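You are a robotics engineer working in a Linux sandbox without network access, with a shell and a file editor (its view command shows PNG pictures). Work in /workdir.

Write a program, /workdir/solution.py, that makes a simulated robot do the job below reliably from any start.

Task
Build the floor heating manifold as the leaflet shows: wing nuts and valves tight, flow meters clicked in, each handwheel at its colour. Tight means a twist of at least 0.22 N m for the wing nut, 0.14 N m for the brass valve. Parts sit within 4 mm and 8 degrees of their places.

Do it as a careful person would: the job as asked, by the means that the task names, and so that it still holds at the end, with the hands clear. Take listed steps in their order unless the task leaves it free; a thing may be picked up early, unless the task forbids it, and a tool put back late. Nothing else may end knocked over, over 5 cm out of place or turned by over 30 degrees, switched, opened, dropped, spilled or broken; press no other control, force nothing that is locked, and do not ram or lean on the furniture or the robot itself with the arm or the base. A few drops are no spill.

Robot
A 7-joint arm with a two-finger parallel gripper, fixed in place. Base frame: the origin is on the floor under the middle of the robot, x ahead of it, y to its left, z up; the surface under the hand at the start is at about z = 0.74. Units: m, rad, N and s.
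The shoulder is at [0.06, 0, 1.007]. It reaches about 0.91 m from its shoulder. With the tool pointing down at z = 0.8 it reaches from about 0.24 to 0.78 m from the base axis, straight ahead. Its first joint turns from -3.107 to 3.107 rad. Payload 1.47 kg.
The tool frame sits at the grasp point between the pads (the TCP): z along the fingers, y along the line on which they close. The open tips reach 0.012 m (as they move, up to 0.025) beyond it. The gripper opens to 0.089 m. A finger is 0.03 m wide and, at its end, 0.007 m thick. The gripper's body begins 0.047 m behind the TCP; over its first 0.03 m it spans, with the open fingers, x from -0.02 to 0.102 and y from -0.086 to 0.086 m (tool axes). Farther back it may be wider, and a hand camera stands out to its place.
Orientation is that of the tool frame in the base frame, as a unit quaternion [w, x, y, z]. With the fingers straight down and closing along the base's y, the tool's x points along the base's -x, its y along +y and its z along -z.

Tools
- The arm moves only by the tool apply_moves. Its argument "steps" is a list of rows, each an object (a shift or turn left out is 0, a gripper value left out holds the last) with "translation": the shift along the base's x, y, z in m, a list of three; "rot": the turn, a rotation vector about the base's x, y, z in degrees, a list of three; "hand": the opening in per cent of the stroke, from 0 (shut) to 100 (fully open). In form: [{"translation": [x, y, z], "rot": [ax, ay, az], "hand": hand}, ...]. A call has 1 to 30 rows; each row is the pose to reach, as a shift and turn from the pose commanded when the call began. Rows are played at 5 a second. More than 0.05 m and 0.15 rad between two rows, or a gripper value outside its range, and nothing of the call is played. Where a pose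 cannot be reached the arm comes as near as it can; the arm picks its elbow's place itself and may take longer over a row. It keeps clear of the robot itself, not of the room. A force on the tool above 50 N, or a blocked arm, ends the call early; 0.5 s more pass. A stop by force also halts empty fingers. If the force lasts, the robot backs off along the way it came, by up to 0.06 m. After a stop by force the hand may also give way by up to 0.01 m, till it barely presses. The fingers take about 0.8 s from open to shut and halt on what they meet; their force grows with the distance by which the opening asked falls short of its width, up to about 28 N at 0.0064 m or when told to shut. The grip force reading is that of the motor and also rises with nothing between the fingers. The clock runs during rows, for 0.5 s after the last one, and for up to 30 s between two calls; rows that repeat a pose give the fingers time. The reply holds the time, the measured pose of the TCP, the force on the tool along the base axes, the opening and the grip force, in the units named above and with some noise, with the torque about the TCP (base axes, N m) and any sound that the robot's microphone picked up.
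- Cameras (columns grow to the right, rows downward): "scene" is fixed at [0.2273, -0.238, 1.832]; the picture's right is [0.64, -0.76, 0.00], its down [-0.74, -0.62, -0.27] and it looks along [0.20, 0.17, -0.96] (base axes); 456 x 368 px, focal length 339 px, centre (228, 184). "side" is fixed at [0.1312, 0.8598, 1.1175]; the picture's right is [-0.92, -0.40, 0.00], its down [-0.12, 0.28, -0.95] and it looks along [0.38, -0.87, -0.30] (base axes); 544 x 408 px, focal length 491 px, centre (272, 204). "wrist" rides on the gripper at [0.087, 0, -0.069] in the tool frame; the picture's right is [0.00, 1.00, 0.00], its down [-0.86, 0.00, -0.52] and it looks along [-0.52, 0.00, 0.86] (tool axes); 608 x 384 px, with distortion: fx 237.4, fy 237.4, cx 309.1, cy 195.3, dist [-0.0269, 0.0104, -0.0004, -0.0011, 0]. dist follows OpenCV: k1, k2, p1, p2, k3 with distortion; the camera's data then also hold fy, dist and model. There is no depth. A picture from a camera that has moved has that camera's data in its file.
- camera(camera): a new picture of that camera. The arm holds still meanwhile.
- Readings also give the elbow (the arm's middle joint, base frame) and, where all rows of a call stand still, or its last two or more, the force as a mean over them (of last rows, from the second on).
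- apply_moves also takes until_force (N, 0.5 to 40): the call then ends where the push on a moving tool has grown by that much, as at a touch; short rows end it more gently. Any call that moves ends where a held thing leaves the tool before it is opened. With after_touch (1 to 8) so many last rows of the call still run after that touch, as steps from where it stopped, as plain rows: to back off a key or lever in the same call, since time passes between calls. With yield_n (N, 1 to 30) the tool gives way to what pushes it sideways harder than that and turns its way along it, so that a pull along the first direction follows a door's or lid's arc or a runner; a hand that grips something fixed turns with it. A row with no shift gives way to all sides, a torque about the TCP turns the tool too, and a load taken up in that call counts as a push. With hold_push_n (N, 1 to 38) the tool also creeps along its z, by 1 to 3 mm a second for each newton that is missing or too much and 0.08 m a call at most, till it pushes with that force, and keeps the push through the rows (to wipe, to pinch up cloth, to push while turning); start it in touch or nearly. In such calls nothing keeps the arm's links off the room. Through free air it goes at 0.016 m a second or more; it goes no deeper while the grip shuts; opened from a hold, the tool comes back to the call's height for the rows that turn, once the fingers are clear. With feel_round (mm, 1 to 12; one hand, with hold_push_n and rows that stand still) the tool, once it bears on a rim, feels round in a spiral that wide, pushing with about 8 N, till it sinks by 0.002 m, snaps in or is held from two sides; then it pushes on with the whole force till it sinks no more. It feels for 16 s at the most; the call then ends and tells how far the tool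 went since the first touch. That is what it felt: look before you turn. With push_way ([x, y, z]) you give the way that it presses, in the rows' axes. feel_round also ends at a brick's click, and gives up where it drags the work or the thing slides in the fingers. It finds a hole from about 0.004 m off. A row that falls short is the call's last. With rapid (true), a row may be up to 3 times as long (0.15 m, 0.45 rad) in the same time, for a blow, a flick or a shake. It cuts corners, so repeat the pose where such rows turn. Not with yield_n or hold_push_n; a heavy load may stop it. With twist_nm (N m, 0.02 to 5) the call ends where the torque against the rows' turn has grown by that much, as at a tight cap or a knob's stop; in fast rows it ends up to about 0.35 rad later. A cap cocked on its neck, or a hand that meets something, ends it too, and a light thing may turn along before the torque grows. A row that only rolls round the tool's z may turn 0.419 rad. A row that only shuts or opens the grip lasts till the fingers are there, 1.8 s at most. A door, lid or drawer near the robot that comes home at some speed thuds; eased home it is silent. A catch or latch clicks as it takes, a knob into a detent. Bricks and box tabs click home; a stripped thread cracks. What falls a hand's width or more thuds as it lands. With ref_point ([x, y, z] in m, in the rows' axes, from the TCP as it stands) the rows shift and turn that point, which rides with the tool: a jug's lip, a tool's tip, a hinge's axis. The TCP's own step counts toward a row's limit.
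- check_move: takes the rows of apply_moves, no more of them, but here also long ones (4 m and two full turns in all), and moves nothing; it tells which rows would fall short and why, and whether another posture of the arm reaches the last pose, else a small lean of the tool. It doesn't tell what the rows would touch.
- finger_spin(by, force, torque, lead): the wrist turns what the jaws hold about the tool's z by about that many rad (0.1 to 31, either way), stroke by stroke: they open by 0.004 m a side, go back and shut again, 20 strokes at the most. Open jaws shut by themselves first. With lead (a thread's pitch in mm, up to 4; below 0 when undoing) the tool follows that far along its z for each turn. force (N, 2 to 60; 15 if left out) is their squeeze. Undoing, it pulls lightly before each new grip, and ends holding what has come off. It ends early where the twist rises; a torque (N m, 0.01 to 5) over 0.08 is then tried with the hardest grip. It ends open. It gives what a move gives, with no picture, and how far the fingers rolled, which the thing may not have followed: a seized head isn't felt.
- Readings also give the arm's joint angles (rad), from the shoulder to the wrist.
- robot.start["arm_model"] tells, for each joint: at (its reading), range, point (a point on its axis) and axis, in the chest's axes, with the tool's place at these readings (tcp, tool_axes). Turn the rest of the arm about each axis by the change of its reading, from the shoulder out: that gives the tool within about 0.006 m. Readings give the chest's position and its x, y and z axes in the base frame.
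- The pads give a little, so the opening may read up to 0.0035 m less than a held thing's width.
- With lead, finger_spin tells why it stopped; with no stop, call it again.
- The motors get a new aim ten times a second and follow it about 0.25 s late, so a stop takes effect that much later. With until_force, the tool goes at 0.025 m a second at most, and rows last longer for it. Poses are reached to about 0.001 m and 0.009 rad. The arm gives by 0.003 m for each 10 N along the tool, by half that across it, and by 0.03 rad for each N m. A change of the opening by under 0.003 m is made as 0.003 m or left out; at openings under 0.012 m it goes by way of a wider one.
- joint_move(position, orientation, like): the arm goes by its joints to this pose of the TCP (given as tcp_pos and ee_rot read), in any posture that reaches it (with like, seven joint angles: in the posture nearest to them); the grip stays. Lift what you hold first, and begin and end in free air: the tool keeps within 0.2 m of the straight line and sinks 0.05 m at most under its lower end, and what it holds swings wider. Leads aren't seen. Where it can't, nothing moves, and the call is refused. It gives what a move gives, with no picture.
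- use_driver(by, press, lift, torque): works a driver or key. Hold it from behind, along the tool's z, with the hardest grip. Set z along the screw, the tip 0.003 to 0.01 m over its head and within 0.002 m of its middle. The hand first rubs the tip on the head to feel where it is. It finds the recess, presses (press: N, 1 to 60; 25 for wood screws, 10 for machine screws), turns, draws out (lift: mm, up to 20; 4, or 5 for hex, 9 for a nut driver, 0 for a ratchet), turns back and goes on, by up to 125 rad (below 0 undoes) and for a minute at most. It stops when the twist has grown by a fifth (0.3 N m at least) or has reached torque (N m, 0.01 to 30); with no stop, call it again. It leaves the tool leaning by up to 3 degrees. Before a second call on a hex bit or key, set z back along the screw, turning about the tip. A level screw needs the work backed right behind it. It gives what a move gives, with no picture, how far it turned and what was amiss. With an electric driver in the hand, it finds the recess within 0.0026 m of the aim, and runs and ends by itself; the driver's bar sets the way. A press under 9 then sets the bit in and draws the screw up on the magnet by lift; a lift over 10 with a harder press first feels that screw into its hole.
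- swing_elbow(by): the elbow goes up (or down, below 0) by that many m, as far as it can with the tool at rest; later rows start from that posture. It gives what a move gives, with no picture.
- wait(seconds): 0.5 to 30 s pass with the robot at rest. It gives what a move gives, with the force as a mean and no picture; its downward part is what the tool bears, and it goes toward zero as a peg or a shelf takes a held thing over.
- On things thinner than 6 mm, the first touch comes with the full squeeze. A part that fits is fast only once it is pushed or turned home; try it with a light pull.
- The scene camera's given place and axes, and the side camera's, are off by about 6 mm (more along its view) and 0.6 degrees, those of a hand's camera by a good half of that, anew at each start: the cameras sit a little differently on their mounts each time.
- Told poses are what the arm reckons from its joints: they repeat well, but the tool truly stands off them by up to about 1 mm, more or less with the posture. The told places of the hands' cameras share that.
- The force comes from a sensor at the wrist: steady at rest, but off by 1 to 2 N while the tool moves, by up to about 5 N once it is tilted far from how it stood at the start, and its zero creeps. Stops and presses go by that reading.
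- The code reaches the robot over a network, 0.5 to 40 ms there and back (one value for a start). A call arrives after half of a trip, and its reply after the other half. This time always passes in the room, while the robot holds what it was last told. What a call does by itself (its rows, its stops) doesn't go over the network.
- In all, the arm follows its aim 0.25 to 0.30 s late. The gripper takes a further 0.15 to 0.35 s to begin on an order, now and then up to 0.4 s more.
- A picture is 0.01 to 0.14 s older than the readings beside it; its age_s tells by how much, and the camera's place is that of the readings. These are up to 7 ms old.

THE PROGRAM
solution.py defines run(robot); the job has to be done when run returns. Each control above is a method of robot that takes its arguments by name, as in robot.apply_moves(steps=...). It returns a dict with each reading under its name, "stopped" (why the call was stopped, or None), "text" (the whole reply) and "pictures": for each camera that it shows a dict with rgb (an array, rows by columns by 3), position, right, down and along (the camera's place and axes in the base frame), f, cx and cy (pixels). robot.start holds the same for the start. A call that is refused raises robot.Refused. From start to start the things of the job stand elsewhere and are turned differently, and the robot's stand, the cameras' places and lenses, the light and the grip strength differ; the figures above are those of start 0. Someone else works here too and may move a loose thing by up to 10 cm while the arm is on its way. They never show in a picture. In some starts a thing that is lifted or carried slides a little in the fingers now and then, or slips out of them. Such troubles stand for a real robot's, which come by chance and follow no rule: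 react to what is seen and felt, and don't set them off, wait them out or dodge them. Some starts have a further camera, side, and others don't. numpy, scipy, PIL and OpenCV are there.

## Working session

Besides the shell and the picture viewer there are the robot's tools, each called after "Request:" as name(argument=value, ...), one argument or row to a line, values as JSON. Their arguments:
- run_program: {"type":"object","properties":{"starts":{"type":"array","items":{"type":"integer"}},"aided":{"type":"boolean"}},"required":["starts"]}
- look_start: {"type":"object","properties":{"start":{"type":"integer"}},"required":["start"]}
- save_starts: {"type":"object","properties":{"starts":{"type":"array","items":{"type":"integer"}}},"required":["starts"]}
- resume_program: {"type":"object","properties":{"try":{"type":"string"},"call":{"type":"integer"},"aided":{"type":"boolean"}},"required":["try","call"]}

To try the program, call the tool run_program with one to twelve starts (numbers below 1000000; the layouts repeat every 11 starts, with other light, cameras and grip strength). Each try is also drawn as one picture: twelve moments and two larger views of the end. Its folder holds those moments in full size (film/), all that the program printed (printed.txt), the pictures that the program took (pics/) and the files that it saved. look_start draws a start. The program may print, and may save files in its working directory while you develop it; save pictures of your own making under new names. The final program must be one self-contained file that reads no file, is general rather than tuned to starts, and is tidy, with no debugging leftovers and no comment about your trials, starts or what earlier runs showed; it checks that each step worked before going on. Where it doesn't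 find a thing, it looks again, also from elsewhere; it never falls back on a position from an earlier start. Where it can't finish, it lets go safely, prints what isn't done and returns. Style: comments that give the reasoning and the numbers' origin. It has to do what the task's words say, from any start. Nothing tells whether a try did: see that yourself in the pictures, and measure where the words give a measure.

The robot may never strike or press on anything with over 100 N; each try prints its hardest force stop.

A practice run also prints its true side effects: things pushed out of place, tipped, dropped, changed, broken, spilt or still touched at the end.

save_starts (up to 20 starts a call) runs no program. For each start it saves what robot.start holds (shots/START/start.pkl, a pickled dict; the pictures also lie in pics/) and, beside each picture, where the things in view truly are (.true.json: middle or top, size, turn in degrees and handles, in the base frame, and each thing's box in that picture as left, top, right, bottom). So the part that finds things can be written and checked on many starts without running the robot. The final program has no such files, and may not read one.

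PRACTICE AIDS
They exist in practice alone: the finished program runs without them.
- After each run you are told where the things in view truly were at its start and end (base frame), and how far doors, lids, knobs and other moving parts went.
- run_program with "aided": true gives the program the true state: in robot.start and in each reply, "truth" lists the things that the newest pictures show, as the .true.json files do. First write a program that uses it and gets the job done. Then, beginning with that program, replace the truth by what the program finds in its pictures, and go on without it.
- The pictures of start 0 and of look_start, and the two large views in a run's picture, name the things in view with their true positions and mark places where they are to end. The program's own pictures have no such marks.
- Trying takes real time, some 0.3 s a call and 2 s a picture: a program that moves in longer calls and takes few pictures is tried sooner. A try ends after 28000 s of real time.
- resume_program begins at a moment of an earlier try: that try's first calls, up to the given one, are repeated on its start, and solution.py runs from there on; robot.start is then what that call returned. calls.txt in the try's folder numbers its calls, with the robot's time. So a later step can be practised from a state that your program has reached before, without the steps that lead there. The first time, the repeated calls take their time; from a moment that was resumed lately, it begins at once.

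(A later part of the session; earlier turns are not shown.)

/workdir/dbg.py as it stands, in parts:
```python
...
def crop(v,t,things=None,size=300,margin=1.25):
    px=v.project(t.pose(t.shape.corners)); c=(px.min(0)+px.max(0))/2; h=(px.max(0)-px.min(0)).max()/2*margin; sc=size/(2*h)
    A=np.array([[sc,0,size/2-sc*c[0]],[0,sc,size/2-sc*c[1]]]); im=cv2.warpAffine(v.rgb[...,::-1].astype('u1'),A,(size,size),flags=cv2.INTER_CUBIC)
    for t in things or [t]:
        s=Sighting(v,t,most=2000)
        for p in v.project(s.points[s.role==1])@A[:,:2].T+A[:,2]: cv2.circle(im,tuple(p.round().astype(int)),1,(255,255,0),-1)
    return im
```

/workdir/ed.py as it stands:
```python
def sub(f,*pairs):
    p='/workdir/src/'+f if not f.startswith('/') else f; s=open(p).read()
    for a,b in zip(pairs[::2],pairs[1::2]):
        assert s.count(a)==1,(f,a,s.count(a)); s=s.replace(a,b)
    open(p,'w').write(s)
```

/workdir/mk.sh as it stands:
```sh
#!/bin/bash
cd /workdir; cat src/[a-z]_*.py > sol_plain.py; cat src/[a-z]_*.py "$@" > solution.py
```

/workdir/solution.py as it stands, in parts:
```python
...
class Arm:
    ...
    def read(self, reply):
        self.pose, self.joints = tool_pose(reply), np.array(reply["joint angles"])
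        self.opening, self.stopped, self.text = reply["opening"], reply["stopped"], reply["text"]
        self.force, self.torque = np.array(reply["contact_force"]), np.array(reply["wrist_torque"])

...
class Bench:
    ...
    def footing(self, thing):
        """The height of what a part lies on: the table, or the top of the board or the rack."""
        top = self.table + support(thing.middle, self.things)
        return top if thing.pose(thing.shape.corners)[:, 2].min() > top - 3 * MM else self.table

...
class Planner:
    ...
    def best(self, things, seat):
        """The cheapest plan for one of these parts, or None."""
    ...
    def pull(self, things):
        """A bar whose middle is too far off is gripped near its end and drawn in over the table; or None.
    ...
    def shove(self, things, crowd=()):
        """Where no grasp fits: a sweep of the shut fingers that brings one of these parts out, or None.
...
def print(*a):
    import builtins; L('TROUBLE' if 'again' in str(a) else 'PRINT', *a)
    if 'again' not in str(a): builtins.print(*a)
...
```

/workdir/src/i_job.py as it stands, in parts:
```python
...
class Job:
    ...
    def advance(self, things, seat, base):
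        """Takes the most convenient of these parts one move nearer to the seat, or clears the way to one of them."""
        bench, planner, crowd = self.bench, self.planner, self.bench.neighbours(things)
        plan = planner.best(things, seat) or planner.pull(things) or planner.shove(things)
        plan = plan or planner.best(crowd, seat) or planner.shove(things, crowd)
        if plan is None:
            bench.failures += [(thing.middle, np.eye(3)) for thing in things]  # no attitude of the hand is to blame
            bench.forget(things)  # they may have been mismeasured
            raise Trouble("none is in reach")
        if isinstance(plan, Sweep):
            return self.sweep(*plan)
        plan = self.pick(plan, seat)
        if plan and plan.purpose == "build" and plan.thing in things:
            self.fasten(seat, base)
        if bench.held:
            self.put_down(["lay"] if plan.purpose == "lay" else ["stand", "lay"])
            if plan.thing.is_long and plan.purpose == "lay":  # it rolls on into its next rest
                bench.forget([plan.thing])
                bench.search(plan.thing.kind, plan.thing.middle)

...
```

```bash
cd /workdir && cat > /tmp/e1.py <<'EOF'
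import sys; sys.path.insert(0,'/workdir')
from ed import sub
sub('i_job.py',
'''        plan = planner.best(things, seat) or planner.pull(things) or planner.shove(things)
        plan = plan or planner.best(crowd, seat) or planner.shove(things, crowd)
''',
'''        plan = planner.best(things, seat) or planner.pull(things)
        if not plan and any(bench.footing(thing) > bench.table for thing in things):
            plan = planner.best(crowd, seat)  # shoved over the rack, a part could drop into one of its holes
        plan = plan or planner.shove(things) or planner.best(crowd, seat) or planner.shove(things, crowd)
''')
EOF
python3 /tmp/e1.py && ./mk.sh && awk 'length>120' solution.py; python3 -c "import ast;ast.parse(open('solution.py').read())"; rm -f log.txt; grep -n "open(\|pickle\|truth\|import " solution.py; wc -l solution.py; python3 -m pyflakes solution.py 2>&1 | head; cp -r src src_bak_054; sed -n 1,60p solution.py
```

```text
7:from collections import namedtuple
8:from functools import cached_property, lru_cache
9:from itertools import chain, islice, permutations, product
11:import cv2
12:import numpy as np
13:from numpy.linalg import norm
14:from scipy.ndimage import map_coordinates
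15:from scipy.optimize import least_squares
16:from scipy.spatial import ConvexHull, cKDTree
17:from scipy.spatial.distance import cdist
18:from scipy.spatial.transform import Rotation
1915 solution.py
python3.13: No module named pyflakes
"""Builds the floor heating manifold: two bars, two straps with wing nuts, four flow meters, four valves, four wheels.

The hand camera is calibrated on the board's labels, and each part is found by matching its shape to the pictures.
A part that lies or is hemmed in is first stood on a free spot; then it is taken from above and built in by touch.
Each step is checked by the grip's width, a picture, a force or a sound. If it failed, the bench is looked at anew.
"""
from collections import namedtuple
from functools import cached_property, lru_cache
from itertools import chain, islice, permutations, product

import cv2
import numpy as np
from numpy.linalg import norm
from scipy.ndimage import map_coordinates
from scipy.optimize import least_squares
from scipy.spatial import ConvexHull, cKDTree
from scipy.spatial.distance import cdist
from scipy.spatial.transform import Rotation

MM, DEG = 0.001, np.pi / 180
X, Y, Z = np.eye(3)


class Trouble(Exception):
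    """A step did not work; the caller looks again and retries."""


class Hopeless(Exception):
    """The job cannot go on."""


# ---------------------------------------------------------------- geometry

def turn(vector):
    """The rotation matrix of a rotation vector."""
    return cv2.Rodrigues(np.asarray(vector, float))[0]


def turn_vector(R):
    return Rotation.from_matrix(R).as_rotvec()


def unit(v):
    return v / norm(v)


def heading(v):
    return np.arctan2(v[1], v[0])


def wrap(angle, period=2 * np.pi):
    return (angle + period / 2) % period - period / 2


class Pose:
    """A rigid frame: axes R (as columns) and origin p."""

    def __init__(self, R=np.eye(3), p=(0, 0, 0)):
        self.R, self.p = np.array(R, float), np.array(p, float)
```

Request:
run_program(
  starts=[220,221,222,223,224,225,226,227,228,229,230,231],
  aided=false,
)

```text
start 220: the program ran to its end; ended at 1598 s after 963 calls; force stops 1, the hardest at 50 N; side effects: none; picture: runs/054_start220/film.png
truly, at the start (base frame, m): blue return bar middle [0.506, 0.29, 0.762], turned 3.0 degrees; red supply bar middle [0.475, 0.394, 0.762], turned -7.0 degrees; clamp strap middle [0.284, 0.1, 0.747], turned -15.0 degrees; clamp strap middle [0.265, -0.299, 0.747], turned -165.0 degrees; yellow handwheel middle [0.432, -0.374, 0.751], turned -159.0 degrees; green handwheel middle [0.344, -0.171, 0.751], turned -70.0 degrees; orange handwheel middle [0.364, -0.453, 0.751], turned -133.0 degrees; purple handwheel middle [0.418, -0.239, 0.751], turned 17.0 degrees; wing nut middle [0.331, -0.078, 0.748], turned -165.0 degrees; wing nut middle [0.347, -0.299, 0.748], turned -7.0 degrees; brass valve middle [0.462, -0.194, 0.751], turned 147.0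 degrees; flow meter middle [0.641, -0.147, 0.752], turned -41.0 degrees; brass valve middle [0.5, -0.257, 0.768], turned -90.0 degrees; flow meter middle [0.56, -0.257, 0.777], turned -90.0 degrees; brass valve middle [0.5, -0.311, 0.768], turned -90.0 degrees; flow meter middle [0.74, -0.225, 0.752], turned -7.0 degrees
truly, at the end (base frame, m): blue return bar middle [0.419, 0.048, 0.794], turned -90.0 degrees; red supply bar middle [0.522, 0.048, 0.794], turned -90.0 degrees; clamp strap middle [0.476, -0.085, 0.807], turned -90.0 degrees; clamp strap middle [0.476, 0.165, 0.807], turned -90.0 degrees; yellow handwheel middle [0.424, 0.115, 0.847], turned -92.0 degrees; green handwheel middle [0.424, 0.064, 0.847], turned -29.0 degrees; orange handwheel middle [0.424, 0.015, 0.847], turned -70.0 degrees; purple handwheel middle [0.424, -0.036, 0.847], turned 50.0 degrees; wing nut middle [0.475, -0.085, 0.825], turned 72.0 degrees; wing nut middle [0.475, 0.165, 0.825], turned 106.0 degrees; brass valve middle [0.424, -0.035, 0.829], turned 102.0 degrees; flow meter middle [0.527, 0.015, 0.839], turned 100.0 degrees; brass valve middle [0.424, 0.065, 0.829], turned 70.0 degrees; flow meter middle [0.527, 0.115, 0.839], turned -39.0 degrees; brass valve middle [0.423, 0.115, 0.829], turned 37.0 degrees; flow meter middle [0.528, -0.035, 0.839], turned 53.0 degrees
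red bar: it is not where it was; looking again
The manifold is complete.

start 221: the program ran to its end; ended at 1533 s after 950 calls; force stops 1, the hardest at 50 N; side effects: none; picture: runs/054_start221/film.png
truly, at the start (base frame, m): blue return bar middle [0.17, 0.593, 0.762], turned 51.0 degrees; red supply bar middle [0.031, 0.766, 0.762], turned -143.0 degrees; clamp strap middle [0.125, 0.365, 0.747], turned 82.0 degrees; clamp strap middle [0.287, 0.224, 0.747], turned 27.0 degrees; yellow handwheel middle [0.447, 0.09, 0.751], turned 125.0 degrees; green handwheel middle [0.374, 0.234, 0.751], turned -154.0 degrees; orange handwheel middle [0.556, 0.116, 0.751], turned 76.0 degrees; purple handwheel middle [0.409, 0.147, 0.751], turned -20.0 degrees; wing nut middle [0.357, 0.098, 0.748], turned -109.0 degrees; wing nut middle [0.398, 0.056, 0.748], turned 141.0 degrees; brass valve middle [0.42, 0.275, 0.751], turned 103.0 degrees; flow meter middle [0.499, 0.472, 0.752], turned 4.0 degrees; brass valve middle [0.532, 0.245, 0.768], turned -45.0 degrees; flow meter middle [0.663, 0.317, 0.752], turned -12.0 degrees; brass valve middle [0.571, 0.207, 0.768], turned -45.0 degrees; flow meter middle [0.613, 0.25, 0.777], turned -45.0 degrees
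truly, at the end (base frame, m): blue return bar middle [0.262, 0.401, 0.794], turned -45.0 degrees; red supply bar middle [0.335, 0.475, 0.794], turned -45.0 degrees; clamp strap middle [0.396, 0.346, 0.807], turned 135.0 degrees; clamp strap middle [0.22, 0.523, 0.807], turned -45.0 degrees; yellow handwheel middle [0.218, 0.452, 0.847], turned -176.0 degrees; green handwheel middle [0.253, 0.417, 0.847], turned 46.0 degrees; orange handwheel middle [0.289, 0.382, 0.847], turned 119.0 degrees; purple handwheel middle [0.324, 0.346, 0.847], turned 2.0 degrees; wing nut middle [0.396, 0.346, 0.825], turned -46.0 degrees; wing nut middle [0.219, 0.523, 0.825], turned -19.0 degrees; brass valve middle [0.324, 0.346, 0.829], turned -146.0 degrees; flow meter middle [0.326, 0.49, 0.839], turned -44.0 degrees; brass valve middle [0.253, 0.416, 0.829], turned 116.0 degrees; flow meter middle [0.361, 0.455, 0.839], turned -26.0 degrees; brass valve middle [0.218, 0.452, 0.829], turned 135.0 degrees; flow meter middle [0.291, 0.526, 0.839], turned -11.0 degrees
The manifold is complete.

start 222: the program ran to its end; ended at 1727 s after 1052 calls; force stops 0; side effects: none; picture: runs/054_start222/film.png
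truly, at the start (base frame, m): blue return bar middle [0.212, 0.673, 0.762], turned 45.0 degrees; red supply bar middle [0.044, 0.735, 0.762], turned 36.0 degrees; clamp strap middle [0.173, 0.357, 0.747], turned 48.0 degrees; clamp strap middle [0.331, 0.252, 0.747], turned -154.0 degrees; yellow handwheel middle [0.573, 0.092, 0.751], turned -65.0 degrees; green handwheel middle [0.474, 0.232, 0.751], turned -43.0 degrees; orange handwheel middle [0.665, 0.063, 0.751], turned 60.0 degrees; purple handwheel middle [0.46, 0.113, 0.751], turned 22.0 degrees; wing nut middle [0.437, 0.177, 0.748], turned -156.0 degrees; wing nut middle [0.518, 0.057, 0.748], turned 55.0 degrees; brass valve middle [0.471, 0.266, 0.754], turned 93.0 degrees; flow meter middle [0.544, 0.491, 0.752], turned 106.0 degrees; brass valve middle [0.603, 0.245, 0.768], turned -45.0 degrees; flow meter middle [0.658, 0.343, 0.752], turned -46.0 degrees; brass valve middle [0.602, 0.173, 0.751], turned 28.0 degrees; flow meter middle [0.711, 0.272, 0.759], turned 44.0 degrees
truly, at the end (base frame, m): blue return bar middle [0.332, 0.4, 0.794], turned -45.0 degrees; red supply bar middle [0.405, 0.474, 0.794], turned -45.0 degrees; clamp strap middle [0.29, 0.524, 0.807], turned -45.0 degrees; clamp strap middle [0.467, 0.346, 0.807], turned 135.0 degrees; yellow handwheel middle [0.289, 0.45, 0.847], turned -18.0 degrees; green handwheel middle [0.324, 0.416, 0.847], turned -48.0 degrees; orange handwheel middle [0.359, 0.38, 0.847], turned 119.0 degrees; purple handwheel middle [0.395, 0.345, 0.847], turned 63.0 degrees; wing nut middle [0.467, 0.346, 0.825], turned -109.0 degrees; wing nut middle [0.29, 0.523, 0.825], turned -54.0 degrees; brass valve middle [0.395, 0.345, 0.829], turned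 -124.0 degrees; flow meter middle [0.396, 0.49, 0.839], turned -48.0 degrees; brass valve middle [0.289, 0.451, 0.829], turned 103.0 degrees; flow meter middle [0.432, 0.455, 0.839], turned -73.0 degrees; brass valve middle [0.324, 0.415, 0.829], turned -65.0 degrees; flow meter middle [0.361, 0.525, 0.839], turned -57.0 degrees
red bar: it is not where it was; looking again
The manifold is complete.

start 223: the program ran to its end; ended at 1640 s after 947 calls; force stops 1, the hardest at 50 N; side effects: none; picture: runs/054_start223/film.png
truly, at the start (base frame, m): blue return bar middle [0.176, 0.527, 0.762], turned 35.0 degrees; red supply bar middle [0.157, 0.682, 0.762], turned 42.0 degrees; clamp strap middle [0.191, 0.331, 0.747], turned 58.0 degrees; clamp strap middle [0.308, 0.187, 0.747], turned 75.0 degrees; yellow handwheel middle [0.618, 0.046, 0.751], turned -69.0 degrees; green handwheel middle [0.48, 0.132, 0.751], turned -33.0 degrees; orange handwheel middle [0.715, -0.011, 0.751], turned 133.0 degrees; purple handwheel middle [0.529, 0.054, 0.751], turned 16.0 degrees; wing nut middle [0.422, 0.086, 0.748], turned 147.0 degrees; wing nut middle [0.484, -0.003, 0.748], turned -179.0 degrees; brass valve middle [0.545, 0.171, 0.751], turned -142.0 degrees; flow meter middle [0.583, 0.283, 0.752], turned 162.0 degrees; brass valve middle [0.603, 0.175, 0.768], turned -45.0 degrees; flow meter middle [0.742, 0.275, 0.752], turned 150.0 degrees; brass valve middle [0.641, 0.136, 0.768], turned -45.0 degrees; flow meter middle [0.684, 0.179, 0.777], turned -45.0 degrees
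truly, at the end (base frame, m): blue return bar middle [0.332, 0.33, 0.794], turned -45.0 degrees; red supply bar middle [0.406, 0.403, 0.794], turned -45.0 degrees; clamp strap middle [0.468, 0.276, 0.807], turned -45.0 degrees; clamp strap middle [0.291, 0.453, 0.807], turned 135.0 degrees; yellow handwheel middle [0.288, 0.381, 0.847], turned -15.0 degrees; green handwheel middle [0.324, 0.346, 0.847], turned 8.0 degrees; orange handwheel middle [0.36, 0.31, 0.847], turned -176.0 degrees; purple handwheel middle [0.395, 0.275, 0.847], turned 49.0 degrees; wing nut middle [0.29, 0.453, 0.825], turned 162.0 degrees; wing nut middle [0.467, 0.276, 0.825], turned -70.0 degrees; brass valve middle [0.394, 0.275, 0.829], turned -36.0 degrees; flow meter middle [0.468, 0.348, 0.839], turned -28.0 degrees; brass valve middle [0.288, 0.381, 0.829], turned 63.0 degrees; flow meter middle [0.397, 0.418, 0.839], turned -45.0 degrees; brass valve middle [0.359, 0.31, 0.829], turned 23.0 degrees; flow meter middle [0.362, 0.454, 0.839], turned 8.0 degrees
strap: stopped in row 8: the force on the tool changed by as much as was asked; the commanded pose now lies on the row's line, as far along as the tool got; looking again
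The manifold is complete.

start 224: the program ran to its end; ended at 1729 s after 1045 calls; force stops 0; side effects: none; picture: runs/054_start224/film.png
truly, at the start (base frame, m): blue return bar middle [0.261, 0.505, 0.762], turned 38.0 degrees; red supply bar middle [0.185, 0.618, 0.762], turned -125.0 degrees; clamp strap middle [0.186, 0.295, 0.747], turned 53.0 degrees; clamp strap middle [0.321, 0.159, 0.747], turned -118.0 degrees; yellow handwheel middle [0.55, 0.024, 0.751], turned -50.0 degrees; green handwheel middle [0.493, 0.14, 0.751], turned 89.0 degrees; orange handwheel middle [0.58, -0.072, 0.751], turned 15.0 degrees; purple handwheel middle [0.532, 0.078, 0.751], turned -47.0 degrees; wing nut middle [0.485, 0.036, 0.748], turned 59.0 degrees; wing nut middle [0.529, -0.035, 0.748], turned 76.0 degrees; brass valve middle [0.573, 0.154, 0.751], turned 47.0 degrees; flow meter middle [0.619, 0.361, 0.752], turned 153.0 degrees; brass valve middle [0.636, 0.09, 0.751], turned -154.0 degrees; flow meter middle [0.681, 0.182, 0.777], turned -45.0 degrees; brass valve middle [0.664, 0.048, 0.751], turned 2.0 degrees; flow meter middle [0.719, 0.144, 0.777], turned -45.0 degrees
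truly, at the end (base frame, m): blue return bar middle [0.368, 0.295, 0.794], turned -45.0 degrees; red supply bar middle [0.441, 0.368, 0.794], turned -45.0 degrees; clamp strap middle [0.501, 0.24, 0.807], turned -45.0 degrees; clamp strap middle [0.325, 0.418, 0.807], turned -45.0 degrees; yellow handwheel middle [0.324, 0.345, 0.847], turned 17.0 degrees; green handwheel middle [0.36, 0.31, 0.847], turned -89.0 degrees; orange handwheel middle [0.395, 0.275, 0.847], turned 59.0 degrees; purple handwheel middle [0.43, 0.24, 0.847], turned -31.0 degrees; wing nut middle [0.502, 0.24, 0.825], turned 117.0 degrees; wing nut middle [0.325, 0.417, 0.825], turned -89.0 degrees; brass valve middle [0.324, 0.345, 0.829], turned -24.0 degrees; flow meter middle [0.468, 0.349, 0.839], turned -77.0 degrees; brass valve middle [0.43, 0.239, 0.829], turned 13.0 degrees; flow meter middle [0.397, 0.419, 0.839], turned -16.0 degrees; brass valve middle [0.395, 0.275, 0.829], turned -25.0 degrees; flow meter middle [0.433, 0.384, 0.839], turned -15.0 degrees
The manifold is complete.

start 225: the program ran to its end; ended at 1695 s after 1033 calls; force stops 0; side effects: none; picture: runs/054_start225/film.png
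truly, at the start (base frame, m): blue return bar middle [0.285, 0.652, 0.762], turned 44.0 degrees; red supply bar middle [0.275, 0.801, 0.762], turned -126.0 degrees; clamp strap middle [0.221, 0.485, 0.747], turned -42.0 degrees; clamp strap middle [0.436, 0.224, 0.747], turned 39.0 degrees; yellow handwheel middle [0.586, 0.118, 0.751], turned -39.0 degrees; green handwheel middle [0.572, 0.191, 0.751], turned 149.0 degrees; orange handwheel middle [0.66, -0.01, 0.751], turned 15.0 degrees; purple handwheel middle [0.627, 0.16, 0.751], turned -150.0 degrees; wing nut middle [0.538, 0.138, 0.748], turned 34.0 degrees; wing nut middle [0.536, 0.049, 0.748], turned 88.0 degrees; brass valve middle [0.606, 0.237, 0.751], turned 44.0 degrees; flow meter middle [0.667, 0.364, 0.752], turned -175.0 degrees; brass valve middle [0.674, 0.245, 0.768], turned -45.0 degrees; flow meter middle [0.716, 0.288, 0.777], turned -45.0 degrees; brass valve middle [0.698, 0.137, 0.751], turned 51.0 degrees; flow meter middle [0.754, 0.25, 0.777], turned -45.0 degrees
truly, at the end (base frame, m): blue return bar middle [0.403, 0.401, 0.794], turned -45.0 degrees; red supply bar middle [0.476, 0.475, 0.794], turned -45.0 degrees; clamp strap middle [0.538, 0.347, 0.807], turned -45.0 degrees; clamp strap middle [0.361, 0.523, 0.807], turned 135.0 degrees; yellow handwheel middle [0.359, 0.452, 0.847], turned 1.0 degrees; green handwheel middle [0.395, 0.417, 0.847], turned -172.0 degrees; orange handwheel middle [0.43, 0.381, 0.847], turned 58.0 degrees; purple handwheel middle [0.466, 0.345, 0.847], turned -124.0 degrees; wing nut middle [0.537, 0.346, 0.825], turned -100.0 degrees; wing nut middle [0.361, 0.523, 0.825], turned -43.0 degrees; brass valve middle [0.43, 0.381, 0.829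], turned 175.0 degrees; flow meter middle [0.538, 0.42, 0.839], turned 14.0 degrees; brass valve middle [0.36, 0.452, 0.829], turned 52.0 degrees; flow meter middle [0.432, 0.526, 0.839], turned -12.0 degrees; brass valve middle [0.395, 0.416, 0.829], turned 55.0 degrees; flow meter middle [0.468, 0.491, 0.839], turned 108.0 degrees
valve: it is not where it was; looking again
The manifold is complete.

start 226: the program ran to its end; ended at 1548 s after 953 calls; force stops 0; side effects: none; picture: runs/054_start226/film.png
truly, at the start (base frame, m): blue return bar middle [0.229, 0.619, 0.762], turned 44.0 degrees; red supply bar middle [0.083, 0.652, 0.762], turned 44.0 degrees; clamp strap middle [0.163, 0.371, 0.747], turned -157.0 degrees; clamp strap middle [0.338, 0.21, 0.747], turned -143.0 degrees; yellow handwheel middle [0.516, -0.012, 0.751], turned 92.0 degrees; green handwheel middle [0.438, 0.141, 0.751], turned -75.0 degrees; orange handwheel middle [0.558, 0.068, 0.751], turned -142.0 degrees; purple handwheel middle [0.532, 0.156, 0.751], turned -59.0 degrees; wing nut middle [0.333, 0.108, 0.748], turned -170.0 degrees; wing nut middle [0.464, 0.065, 0.748], turned 91.0 degrees; brass valve middle [0.497, 0.194, 0.751], turned 135.0 degrees; flow meter middle [0.555, 0.417, 0.752], turned -113.0 degrees; brass valve middle [0.603, 0.175, 0.768], turned -45.0 degrees; flow meter middle [0.646, 0.217, 0.777], turned -45.0 degrees; brass valve middle [0.602, 0.106, 0.751], turned 171.0 degrees; flow meter middle [0.646, 0.301, 0.752], turned -124.0 degrees
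truly, at the end (base frame, m): blue return bar middle [0.333, 0.329, 0.794], turned -45.0 degrees; red supply bar middle [0.405, 0.404, 0.794], turned -45.0 degrees; clamp strap middle [0.29, 0.453, 0.807], turned 135.0 degrees; clamp strap middle [0.467, 0.276, 0.807], turned -45.0 degrees; yellow handwheel middle [0.289, 0.381, 0.847], turned 150.0 degrees; green handwheel middle [0.325, 0.345, 0.847], turned 2.0 degrees; orange handwheel middle [0.361, 0.31, 0.847], turned -106.0 degrees; purple handwheel middle [0.396, 0.274, 0.847], turned -31.0 degrees; wing nut middle [0.467, 0.276, 0.825], turned -61.0 degrees; wing nut middle [0.29, 0.453, 0.825], turned -164.0 degrees; brass valve middle [0.325, 0.345, 0.829], turned -5.0 degrees; flow meter middle [0.397, 0.42, 0.839], turned -26.0 degrees; brass valve middle [0.289, 0.38, 0.829], turned -128.0 degrees; flow meter middle [0.361, 0.455, 0.839], turned 5.0 degrees; brass valve middle [0.395, 0.274, 0.829], turned -73.0 degrees; flow meter middle [0.432, 0.385, 0.839], turned -17.0 degrees
The manifold is complete.

start 227: the program ran to its end; ended at 1630 s after 1038 calls; force stops 0; side effects: none; picture: runs/054_start227/film.png
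truly, at the start (base frame, m): blue return bar middle [0.135, 0.572, 0.762], turned 45.0 degrees; red supply bar middle [0.056, 0.636, 0.762], turned -133.0 degrees; clamp strap middle [0.114, 0.342, 0.747], turned -144.0 degrees; clamp strap middle [0.328, 0.218, 0.747], turned -129.0 degrees; yellow handwheel middle [0.511, 0.065, 0.751], turned -164.0 degrees; green handwheel middle [0.441, 0.219, 0.751], turned -6.0 degrees; orange handwheel middle [0.564, -0.038, 0.751], turned -5.0 degrees; purple handwheel middle [0.425, 0.145, 0.751], turned 88.0 degrees; wing nut middle [0.413, 0.061, 0.748], turned -145.0 degrees; wing nut middle [0.517, 0.001, 0.748], turned -130.0 degrees; brass valve middle [0.474, 0.265, 0.752], turned -45.0 degrees; flow meter middle [0.614, 0.36, 0.752], turned -122.0 degrees; brass valve middle [0.568, 0.21, 0.768], turned -45.0 degrees; flow meter middle [0.7, 0.356, 0.752], turned -127.0 degrees; brass valve middle [0.606, 0.172, 0.768], turned -45.0 degrees; flow meter middle [0.693, 0.272, 0.752], turned -63.0 degrees
truly, at the end (base frame, m): blue return bar middle [0.297, 0.366, 0.794], turned -45.0 degrees; red supply bar middle [0.37, 0.439, 0.794], turned -45.0 degrees; clamp strap middle [0.255, 0.488, 0.807], turned 135.0 degrees; clamp strap middle [0.432, 0.311, 0.807], turned -45.0 degrees; yellow handwheel middle [0.253, 0.417, 0.847], turned -101.0 degrees; green handwheel middle [0.288, 0.381, 0.847], turned 99.0 degrees; orange handwheel middle [0.324, 0.346, 0.847], turned 59.0 degrees; purple handwheel middle [0.359, 0.31, 0.847], turned 102.0 degrees; wing nut middle [0.255, 0.488, 0.825], turned -25.0 degrees; wing nut middle [0.431, 0.311, 0.825], turned -44.0 degrees; brass valve middle [0.359, 0.31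, 0.829], turned -112.0 degrees; flow meter middle [0.397, 0.419, 0.839], turned -36.0 degrees; brass valve middle [0.288, 0.381, 0.829], turned -58.0 degrees; flow meter middle [0.362, 0.455, 0.839], turned -35.0 degrees; brass valve middle [0.253, 0.416, 0.829], turned -5.0 degrees; flow meter middle [0.433, 0.384, 0.839], turned -26.0 degrees
The manifold is complete.

start 228: the program ran to its end; ended at 1435 s after 887 calls; force stops 0; side effects: none; picture: runs/054_start228/film.png
truly, at the start (base frame, m): blue return bar middle [0.167, 0.536, 0.762], turned 56.0 degrees; red supply bar middle [0.125, 0.723, 0.762], turned 54.0 degrees; clamp strap middle [0.182, 0.328, 0.747], turned -110.0 degrees; clamp strap middle [0.302, 0.2, 0.747], turned -121.0 degrees; yellow handwheel middle [0.607, 0.09, 0.751], turned 66.0 degrees; green handwheel middle [0.445, 0.169, 0.751], turned -51.0 degrees; orange handwheel middle [0.611, -0.011, 0.751], turned -11.0 degrees; purple handwheel middle [0.51, 0.083, 0.751], turned 18.0 degrees; wing nut middle [0.402, 0.134, 0.748], turned 109.0 degrees; wing nut middle [0.44, 0.041, 0.748], turned -90.0 degrees; brass valve middle [0.492, 0.223, 0.751], turned 144.0 degrees; flow meter middle [0.61, 0.312, 0.758], turned 35.0 degrees; brass valve middle [0.543, 0.165, 0.751], turned 23.0 degrees; flow meter middle [0.61, 0.252, 0.777], turned -45.0 degrees; brass valve middle [0.606, 0.172, 0.768], turned -45.0 degrees; flow meter middle [0.693, 0.286, 0.752], turned -96.0 degrees
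truly, at the end (base frame, m): blue return bar middle [0.296, 0.365, 0.794], turned -45.0 degrees; red supply bar middle [0.37, 0.438, 0.794], turned -45.0 degrees; clamp strap middle [0.431, 0.312, 0.807], turned -45.0 degrees; clamp strap middle [0.254, 0.489, 0.807], turned -45.0 degrees; yellow handwheel middle [0.252, 0.416, 0.847], turned 129.0 degrees; green handwheel middle [0.288, 0.38, 0.847], turned -15.0 degrees; orange handwheel middle [0.323, 0.345, 0.847], turned 46.0 degrees; purple handwheel middle [0.359, 0.31, 0.847], turned 60.0 degrees; wing nut middle [0.255, 0.488, 0.825], turned 171.0 degrees; wing nut middle [0.431, 0.311, 0.825], turned 49.0 degrees; brass valve middle [0.323, 0.345, 0.829], turned -5.0 degrees; flow meter middle [0.362, 0.454, 0.839], turned -43.0 degrees; brass valve middle [0.359, 0.31, 0.829], turned -65.0 degrees; flow meter middle [0.326, 0.489, 0.839], turned -12.0 degrees; brass valve middle [0.253, 0.416, 0.829], turned 135.0 degrees; flow meter middle [0.433, 0.383, 0.839], turned -75.0 degrees
The manifold is complete.

start 229: the program ran to its end; ended at 1515 s after 946 calls; force stops 0; side effects: none; picture: runs/054_start229/film.png
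truly, at the start (base frame, m): blue return bar middle [0.097, 0.666, 0.762], turned 41.0 degrees; red supply bar middle [0.058, 0.809, 0.762], turned -119.0 degrees; clamp strap middle [0.124, 0.441, 0.747], turned 52.0 degrees; clamp strap middle [0.268, 0.3, 0.747], turned 37.0 degrees; yellow handwheel middle [0.48, 0.179, 0.751], turned -67.0 degrees; green handwheel middle [0.403, 0.322, 0.751], turned -157.0 degrees; orange handwheel middle [0.575, 0.162, 0.751], turned 102.0 degrees; purple handwheel middle [0.385, 0.258, 0.751], turned -54.0 degrees; wing nut middle [0.348, 0.204, 0.748], turned -11.0 degrees; wing nut middle [0.403, 0.175, 0.748], turned -151.0 degrees; brass valve middle [0.467, 0.31, 0.751], turned -31.0 degrees; flow meter middle [0.496, 0.551, 0.752], turned 175.0 degrees; brass valve middle [0.532, 0.316, 0.768], turned -45.0 degrees; flow meter middle [0.632, 0.421, 0.752], turned -150.0 degrees; brass valve middle [0.513, 0.264, 0.751], turned 45.0 degrees; flow meter middle [0.613, 0.32, 0.777], turned -45.0 degrees
truly, at the end (base frame, m): blue return bar middle [0.262, 0.472, 0.794], turned -45.0 degrees; red supply bar middle [0.335, 0.545, 0.794], turned -45.0 degrees; clamp strap middle [0.22, 0.595, 0.807], turned -45.0 degrees; clamp strap middle [0.396, 0.418, 0.807], turned -44.0 degrees; yellow handwheel middle [0.218, 0.523, 0.847], turned -17.0 degrees; green handwheel middle [0.253, 0.487, 0.847], turned -54.0 degrees; orange handwheel middle [0.288, 0.452, 0.847], turned 143.0 degrees; purple handwheel middle [0.324, 0.417, 0.847], turned -41.0 degrees; wing nut middle [0.219, 0.594, 0.825], turned -48.0 degrees; wing nut middle [0.396, 0.417, 0.825], turned -47.0 degrees; brass valve middle [0.289, 0.452, 0.829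], turned -4.0 degrees; flow meter middle [0.398, 0.49, 0.839], turned -44.0 degrees; brass valve middle [0.218, 0.523, 0.829], turned 106.0 degrees; flow meter middle [0.362, 0.525, 0.839], turned -35.0 degrees; brass valve middle [0.324, 0.417, 0.829], turned -74.0 degrees; flow meter middle [0.291, 0.596, 0.839], turned -16.0 degrees
The manifold is complete.

start 230: the program ran to its end; ended at 1506 s after 944 calls; force stops 0; side effects: none; picture: runs/054_start230/film.png
truly, at the start (base frame, m): blue return bar middle [0.17, 0.548, 0.762], turned -143.0 degrees; red supply bar middle [0.061, 0.702, 0.762], turned 22.0 degrees; clamp strap middle [0.169, 0.343, 0.747], turned -153.0 degrees; clamp strap middle [0.303, 0.174, 0.747], turned 15.0 degrees; yellow handwheel middle [0.498, 0.046, 0.751], turned -119.0 degrees; green handwheel middle [0.434, 0.221, 0.751], turned -141.0 degrees; orange handwheel middle [0.591, -0.045, 0.751], turned -119.0 degrees; purple handwheel middle [0.516, 0.158, 0.751], turned -35.0 degrees; wing nut middle [0.474, 0.109, 0.748], turned -38.0 degrees; wing nut middle [0.406, 0.081, 0.748], turned -27.0 degrees; brass valve middle [0.525, 0.245, 0.768], turned -43.0 degrees; flow meter middle [0.561, 0.403, 0.752], turned -88.0 degrees; brass valve middle [0.564, 0.208, 0.768], turned -43.0 degrees; flow meter middle [0.655, 0.265, 0.752], turned 7.0 degrees; brass valve middle [0.603, 0.171, 0.768], turned -43.0 degrees; flow meter middle [0.762, 0.253, 0.752], turned 109.0 degrees
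truly, at the end (base frame, m): blue return bar middle [0.297, 0.365, 0.794], turned -45.0 degrees; red supply bar middle [0.37, 0.438, 0.794], turned -45.0 degrees; clamp strap middle [0.256, 0.488, 0.807], turned 135.0 degrees; clamp strap middle [0.432, 0.311, 0.807], turned -45.0 degrees; yellow handwheel middle [0.253, 0.416, 0.847], turned -57.0 degrees; green handwheel middle [0.289, 0.38, 0.847], turned -40.0 degrees; orange handwheel middle [0.324, 0.345, 0.847], turned -55.0 degrees; purple handwheel middle [0.36, 0.309, 0.847], turned -10.0 degrees; wing nut middle [0.431, 0.311, 0.825], turned -45.0 degrees; wing nut middle [0.255, 0.488, 0.825], turned -24.0 degrees; brass valve middle [0.253, 0.415, 0.829], turned 98.0 degrees; flow meter middle [0.326, 0.489, 0.839], turned -45.0 degrees; brass valve middle [0.324, 0.345, 0.829], turned 98.0 degrees; flow meter middle [0.362, 0.454, 0.839], turned -77.0 degrees; brass valve middle [0.288, 0.38, 0.829], turned 115.0 degrees; flow meter middle [0.432, 0.383, 0.839], turned -78.0 degrees
The manifold is complete.

start 231: the program ran to its end; ended at 1634 s after 1014 calls; force stops 0; side effects: none; picture: runs/054_start231/film.png
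truly, at the start (base frame, m): blue return bar middle [0.506, 0.29, 0.762], turned 3.0 degrees; red supply bar middle [0.475, 0.394, 0.762], turned -7.0 degrees; clamp strap middle [0.284, 0.1, 0.747], turned -15.0 degrees; clamp strap middle [0.265, -0.299, 0.747], turned -165.0 degrees; yellow handwheel middle [0.432, -0.374, 0.751], turned -159.0 degrees; green handwheel middle [0.344, -0.171, 0.751], turned -70.0 degrees; orange handwheel middle [0.364, -0.453, 0.751], turned -133.0 degrees; purple handwheel middle [0.418, -0.239, 0.751], turned 17.0 degrees; wing nut middle [0.331, -0.078, 0.748], turned -165.0 degrees; wing nut middle [0.347, -0.299, 0.748], turned -7.0 degrees; brass valve middle [0.462, -0.194, 0.751], turned 147.0 degrees; flow meter middle [0.641, -0.147, 0.752], turned -41.0 degrees; brass valve middle [0.5, -0.257, 0.768], turned -90.0 degrees; flow meter middle [0.56, -0.257, 0.777], turned -90.0 degrees; brass valve middle [0.5, -0.311, 0.768], turned -90.0 degrees; flow meter middle [0.74, -0.225, 0.752], turned -7.0 degrees
truly, at the end (base frame, m): blue return bar middle [0.418, 0.049, 0.794], turned -90.0 degrees; red supply bar middle [0.522, 0.048, 0.794], turned -90.0 degrees; clamp strap middle [0.476, -0.086, 0.807], turned -90.0 degrees; clamp strap middle [0.474, 0.164, 0.807], turned -90.0 degrees; yellow handwheel middle [0.423, 0.115, 0.847], turned -93.0 degrees; green handwheel middle [0.423, 0.065, 0.847], turned -19.0 degrees; orange handwheel middle [0.423, 0.015, 0.847], turned -68.0 degrees; purple handwheel middle [0.423, -0.035, 0.847], turned 34.0 degrees; wing nut middle [0.475, -0.085, 0.825], turned 84.0 degrees; wing nut middle [0.475, 0.165, 0.825], turned 112.0 degrees; brass valve middle [0.423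, -0.034, 0.829], turned 45.0 degrees; flow meter middle [0.527, 0.015, 0.839], turned 99.0 degrees; brass valve middle [0.423, 0.066, 0.829], turned 159.0 degrees; flow meter middle [0.527, 0.115, 0.839], turned -42.0 degrees; brass valve middle [0.423, 0.116, 0.829], turned -3.0 degrees; flow meter middle [0.527, -0.035, 0.839], turned 107.0 degrees
The manifold is complete.
```

```bash
cd /workdir && ls runs/054_start220 runs/054_start220/film | head -40; python3 -c "
from PIL import Image
im=Image.open('runs/054_start220/film.png'); print(im.size)"; cmp solution.py sol_plain.py && echo same
```

```text
runs/054_start220:
calls.txt
film
film.png
pics
printed.txt
solution.py

runs/054_start220/film:
00_0s.png
01_66s.png
02_132s.png
03_185s.png
04_262s.png
05_407s.png
06_561s.png
07_852s.png
08_996s.png
09_1163s.png
10_1434s.png
11_1598s.png
(1280, 1000)
same
```

View /workdir/runs/054_start223/film.png

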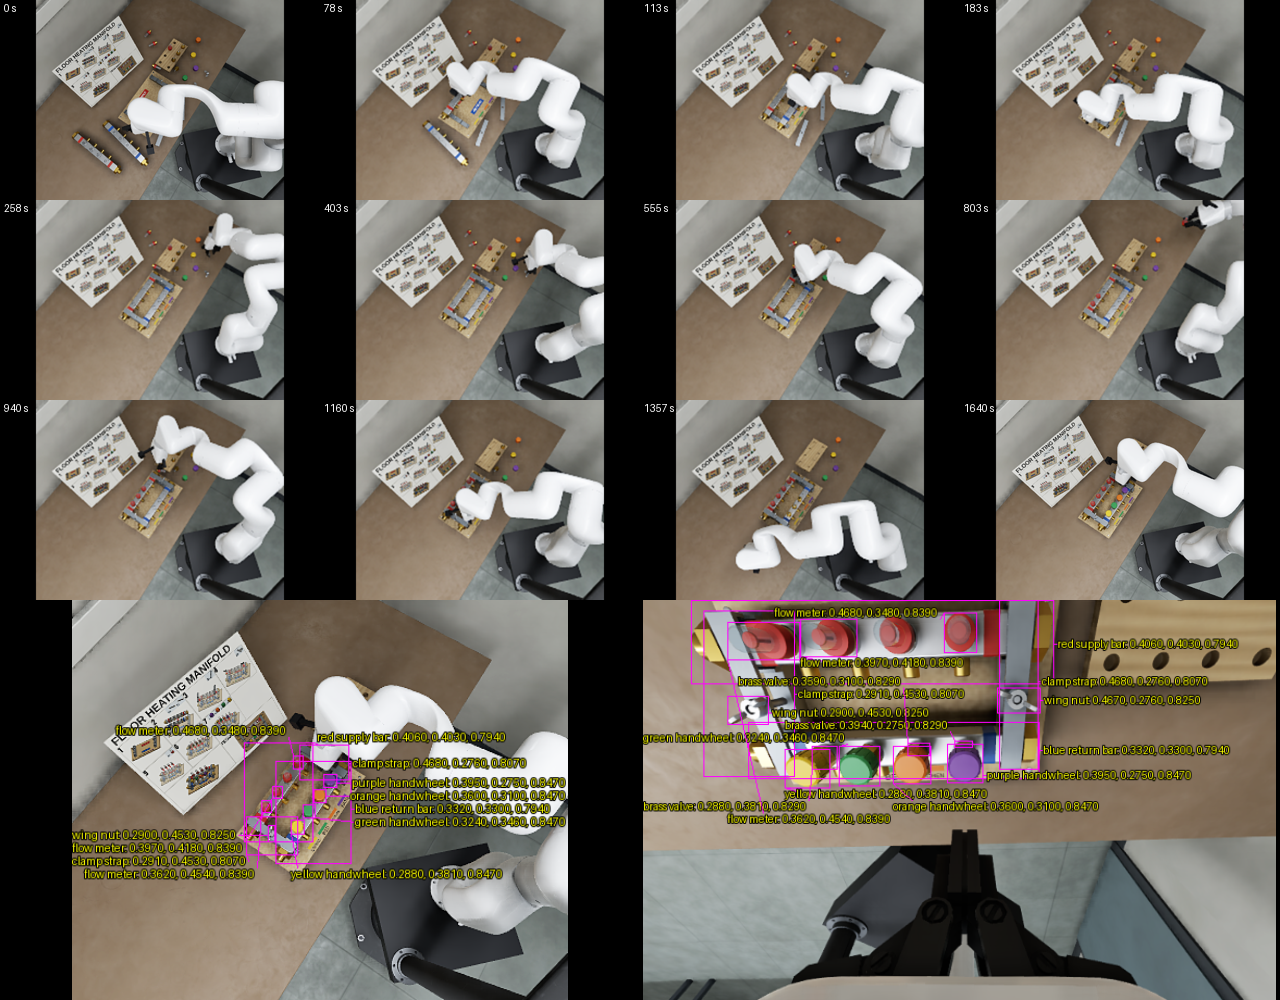

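```bash
cd /workdir && python3 -c "
from PIL import Image, ImageDraw
W,H=520,260
m=Image.new('RGB',(3*W,4*H))
for k,s in enumerate(range(220,232)):
    im=Image.open(f'runs/054_start{s}/film.png').convert('RGB').crop((643,600,1277,860)).resize((W,H))
    ImageDraw.Draw(im).text((4,H-14),str(s),fill=(0,255,255))
    m.paste(im,((k%3)*W,(k//3)*H))
m.save('v/a.png')
"; for s in $(seq 220 231); do cmp solution.py runs/054_start$s/solution.py; done; head -5 runs/054_start223/calls.txt; ls runs/054_start223/pics | tail -3; grep -il "thud\|crack" runs/054_start*/calls.txt runs/054_start*/printed.txt
```

```text
1 3.0 s joint_move
2 3.0 s camera
3 4.1 s joint_move
4 4.1 s camera
5 5.7 s joint_move
985_wrist.png
992_wrist.json
992_wrist.png
```

View /workdir/v/a.png

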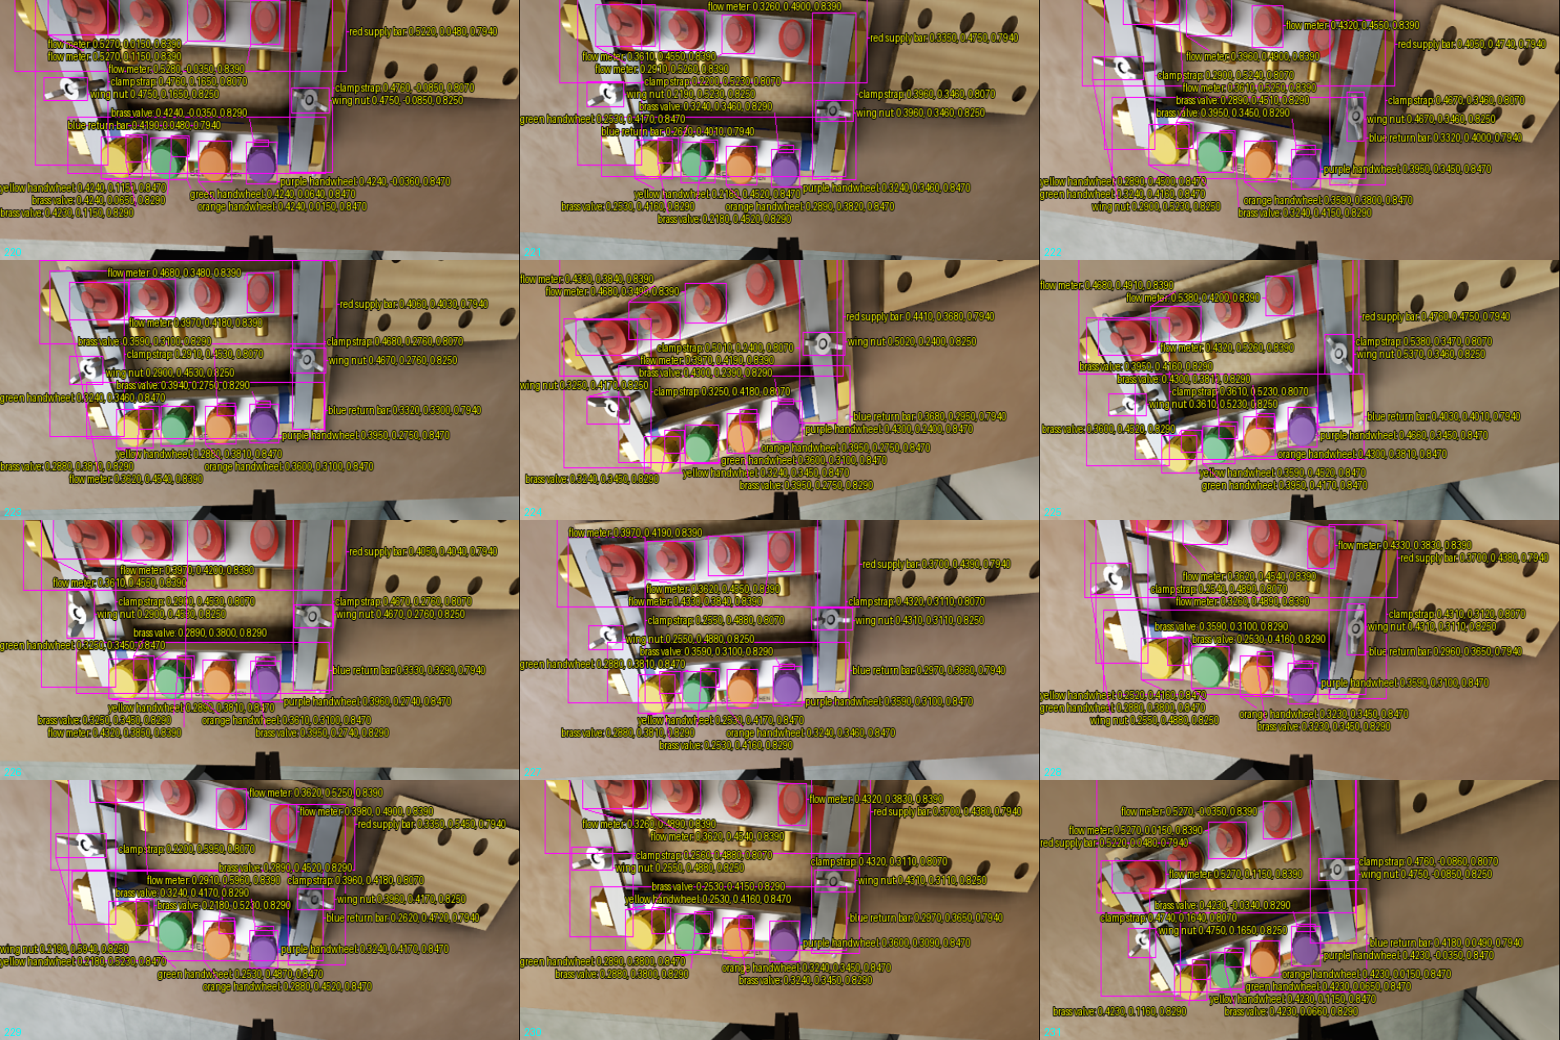

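```bash
cd /workdir && grep -n -i "trial\|debug\|earlier run\|start [0-9]\|TODO\|np.save\|imwrite\|np.load" solution.py; grep -n "print(" solution.py; for s in 220 221 223; do echo == $s; awk '{$1="";$2="";$3="";print}' runs/054_start$s/calls.txt | sort | uniq -c | sort -rn | head -12; done; grep -n -i "stop" runs/054_start22[013]/calls.txt | head -20
```

```text
782:        trials = []
787:                trials.append((thing, on_table(4 * MM, min(0.25, 8 * MM / thing.shape.radius))))
789:            trials += [(Thing(kind, rack.pose @ Pose(turn(Z * np.pi / 2), hole)), on_table(0.7 * MM, 0.3))
791:        for thing, freedom in trials:
794:        likely, found = sorted((t for t, _ in trials if t.score > 0.5 * least), key=lambda t: -t.score), []
811:        trials = [Thing(kind, Pose(R, middle - R @ shape.middle)) for R in Rotation.create_group("I").as_matrix()]
817:            for thing in trials:
822:            trials = sorted(trials, key=lambda t: -t.score)[:kept]
823:        return trials
828:        plan, trials = self.plan(PAPER, 0, cell), []
835:            trials.append((response.max(), angle, cv2.minMaxLoc(response)[3]))
836:        score, angle, at = max(trials)
1471:        # A part that tips over or falls rolls for up to 0.18 m, and the margins start 0.05 m within the edge.
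1614:                print(f"{kind}: {trouble}; looking again")
1900:                print(f"The hand is not clear yet: {trouble}.")
1913:        print(f"Giving up: {trouble}.")
1915:    print(f"Not built in: {', '.join(job.undone())}." if job.undone() else "The manifold is complete.")
== 220
    754    apply_moves
    123    camera
     81    joint_move
== 221
    747    apply_moves
    120    camera
     81    joint_move
== 223
    716    apply_moves
    131    camera
    100    joint_move
```

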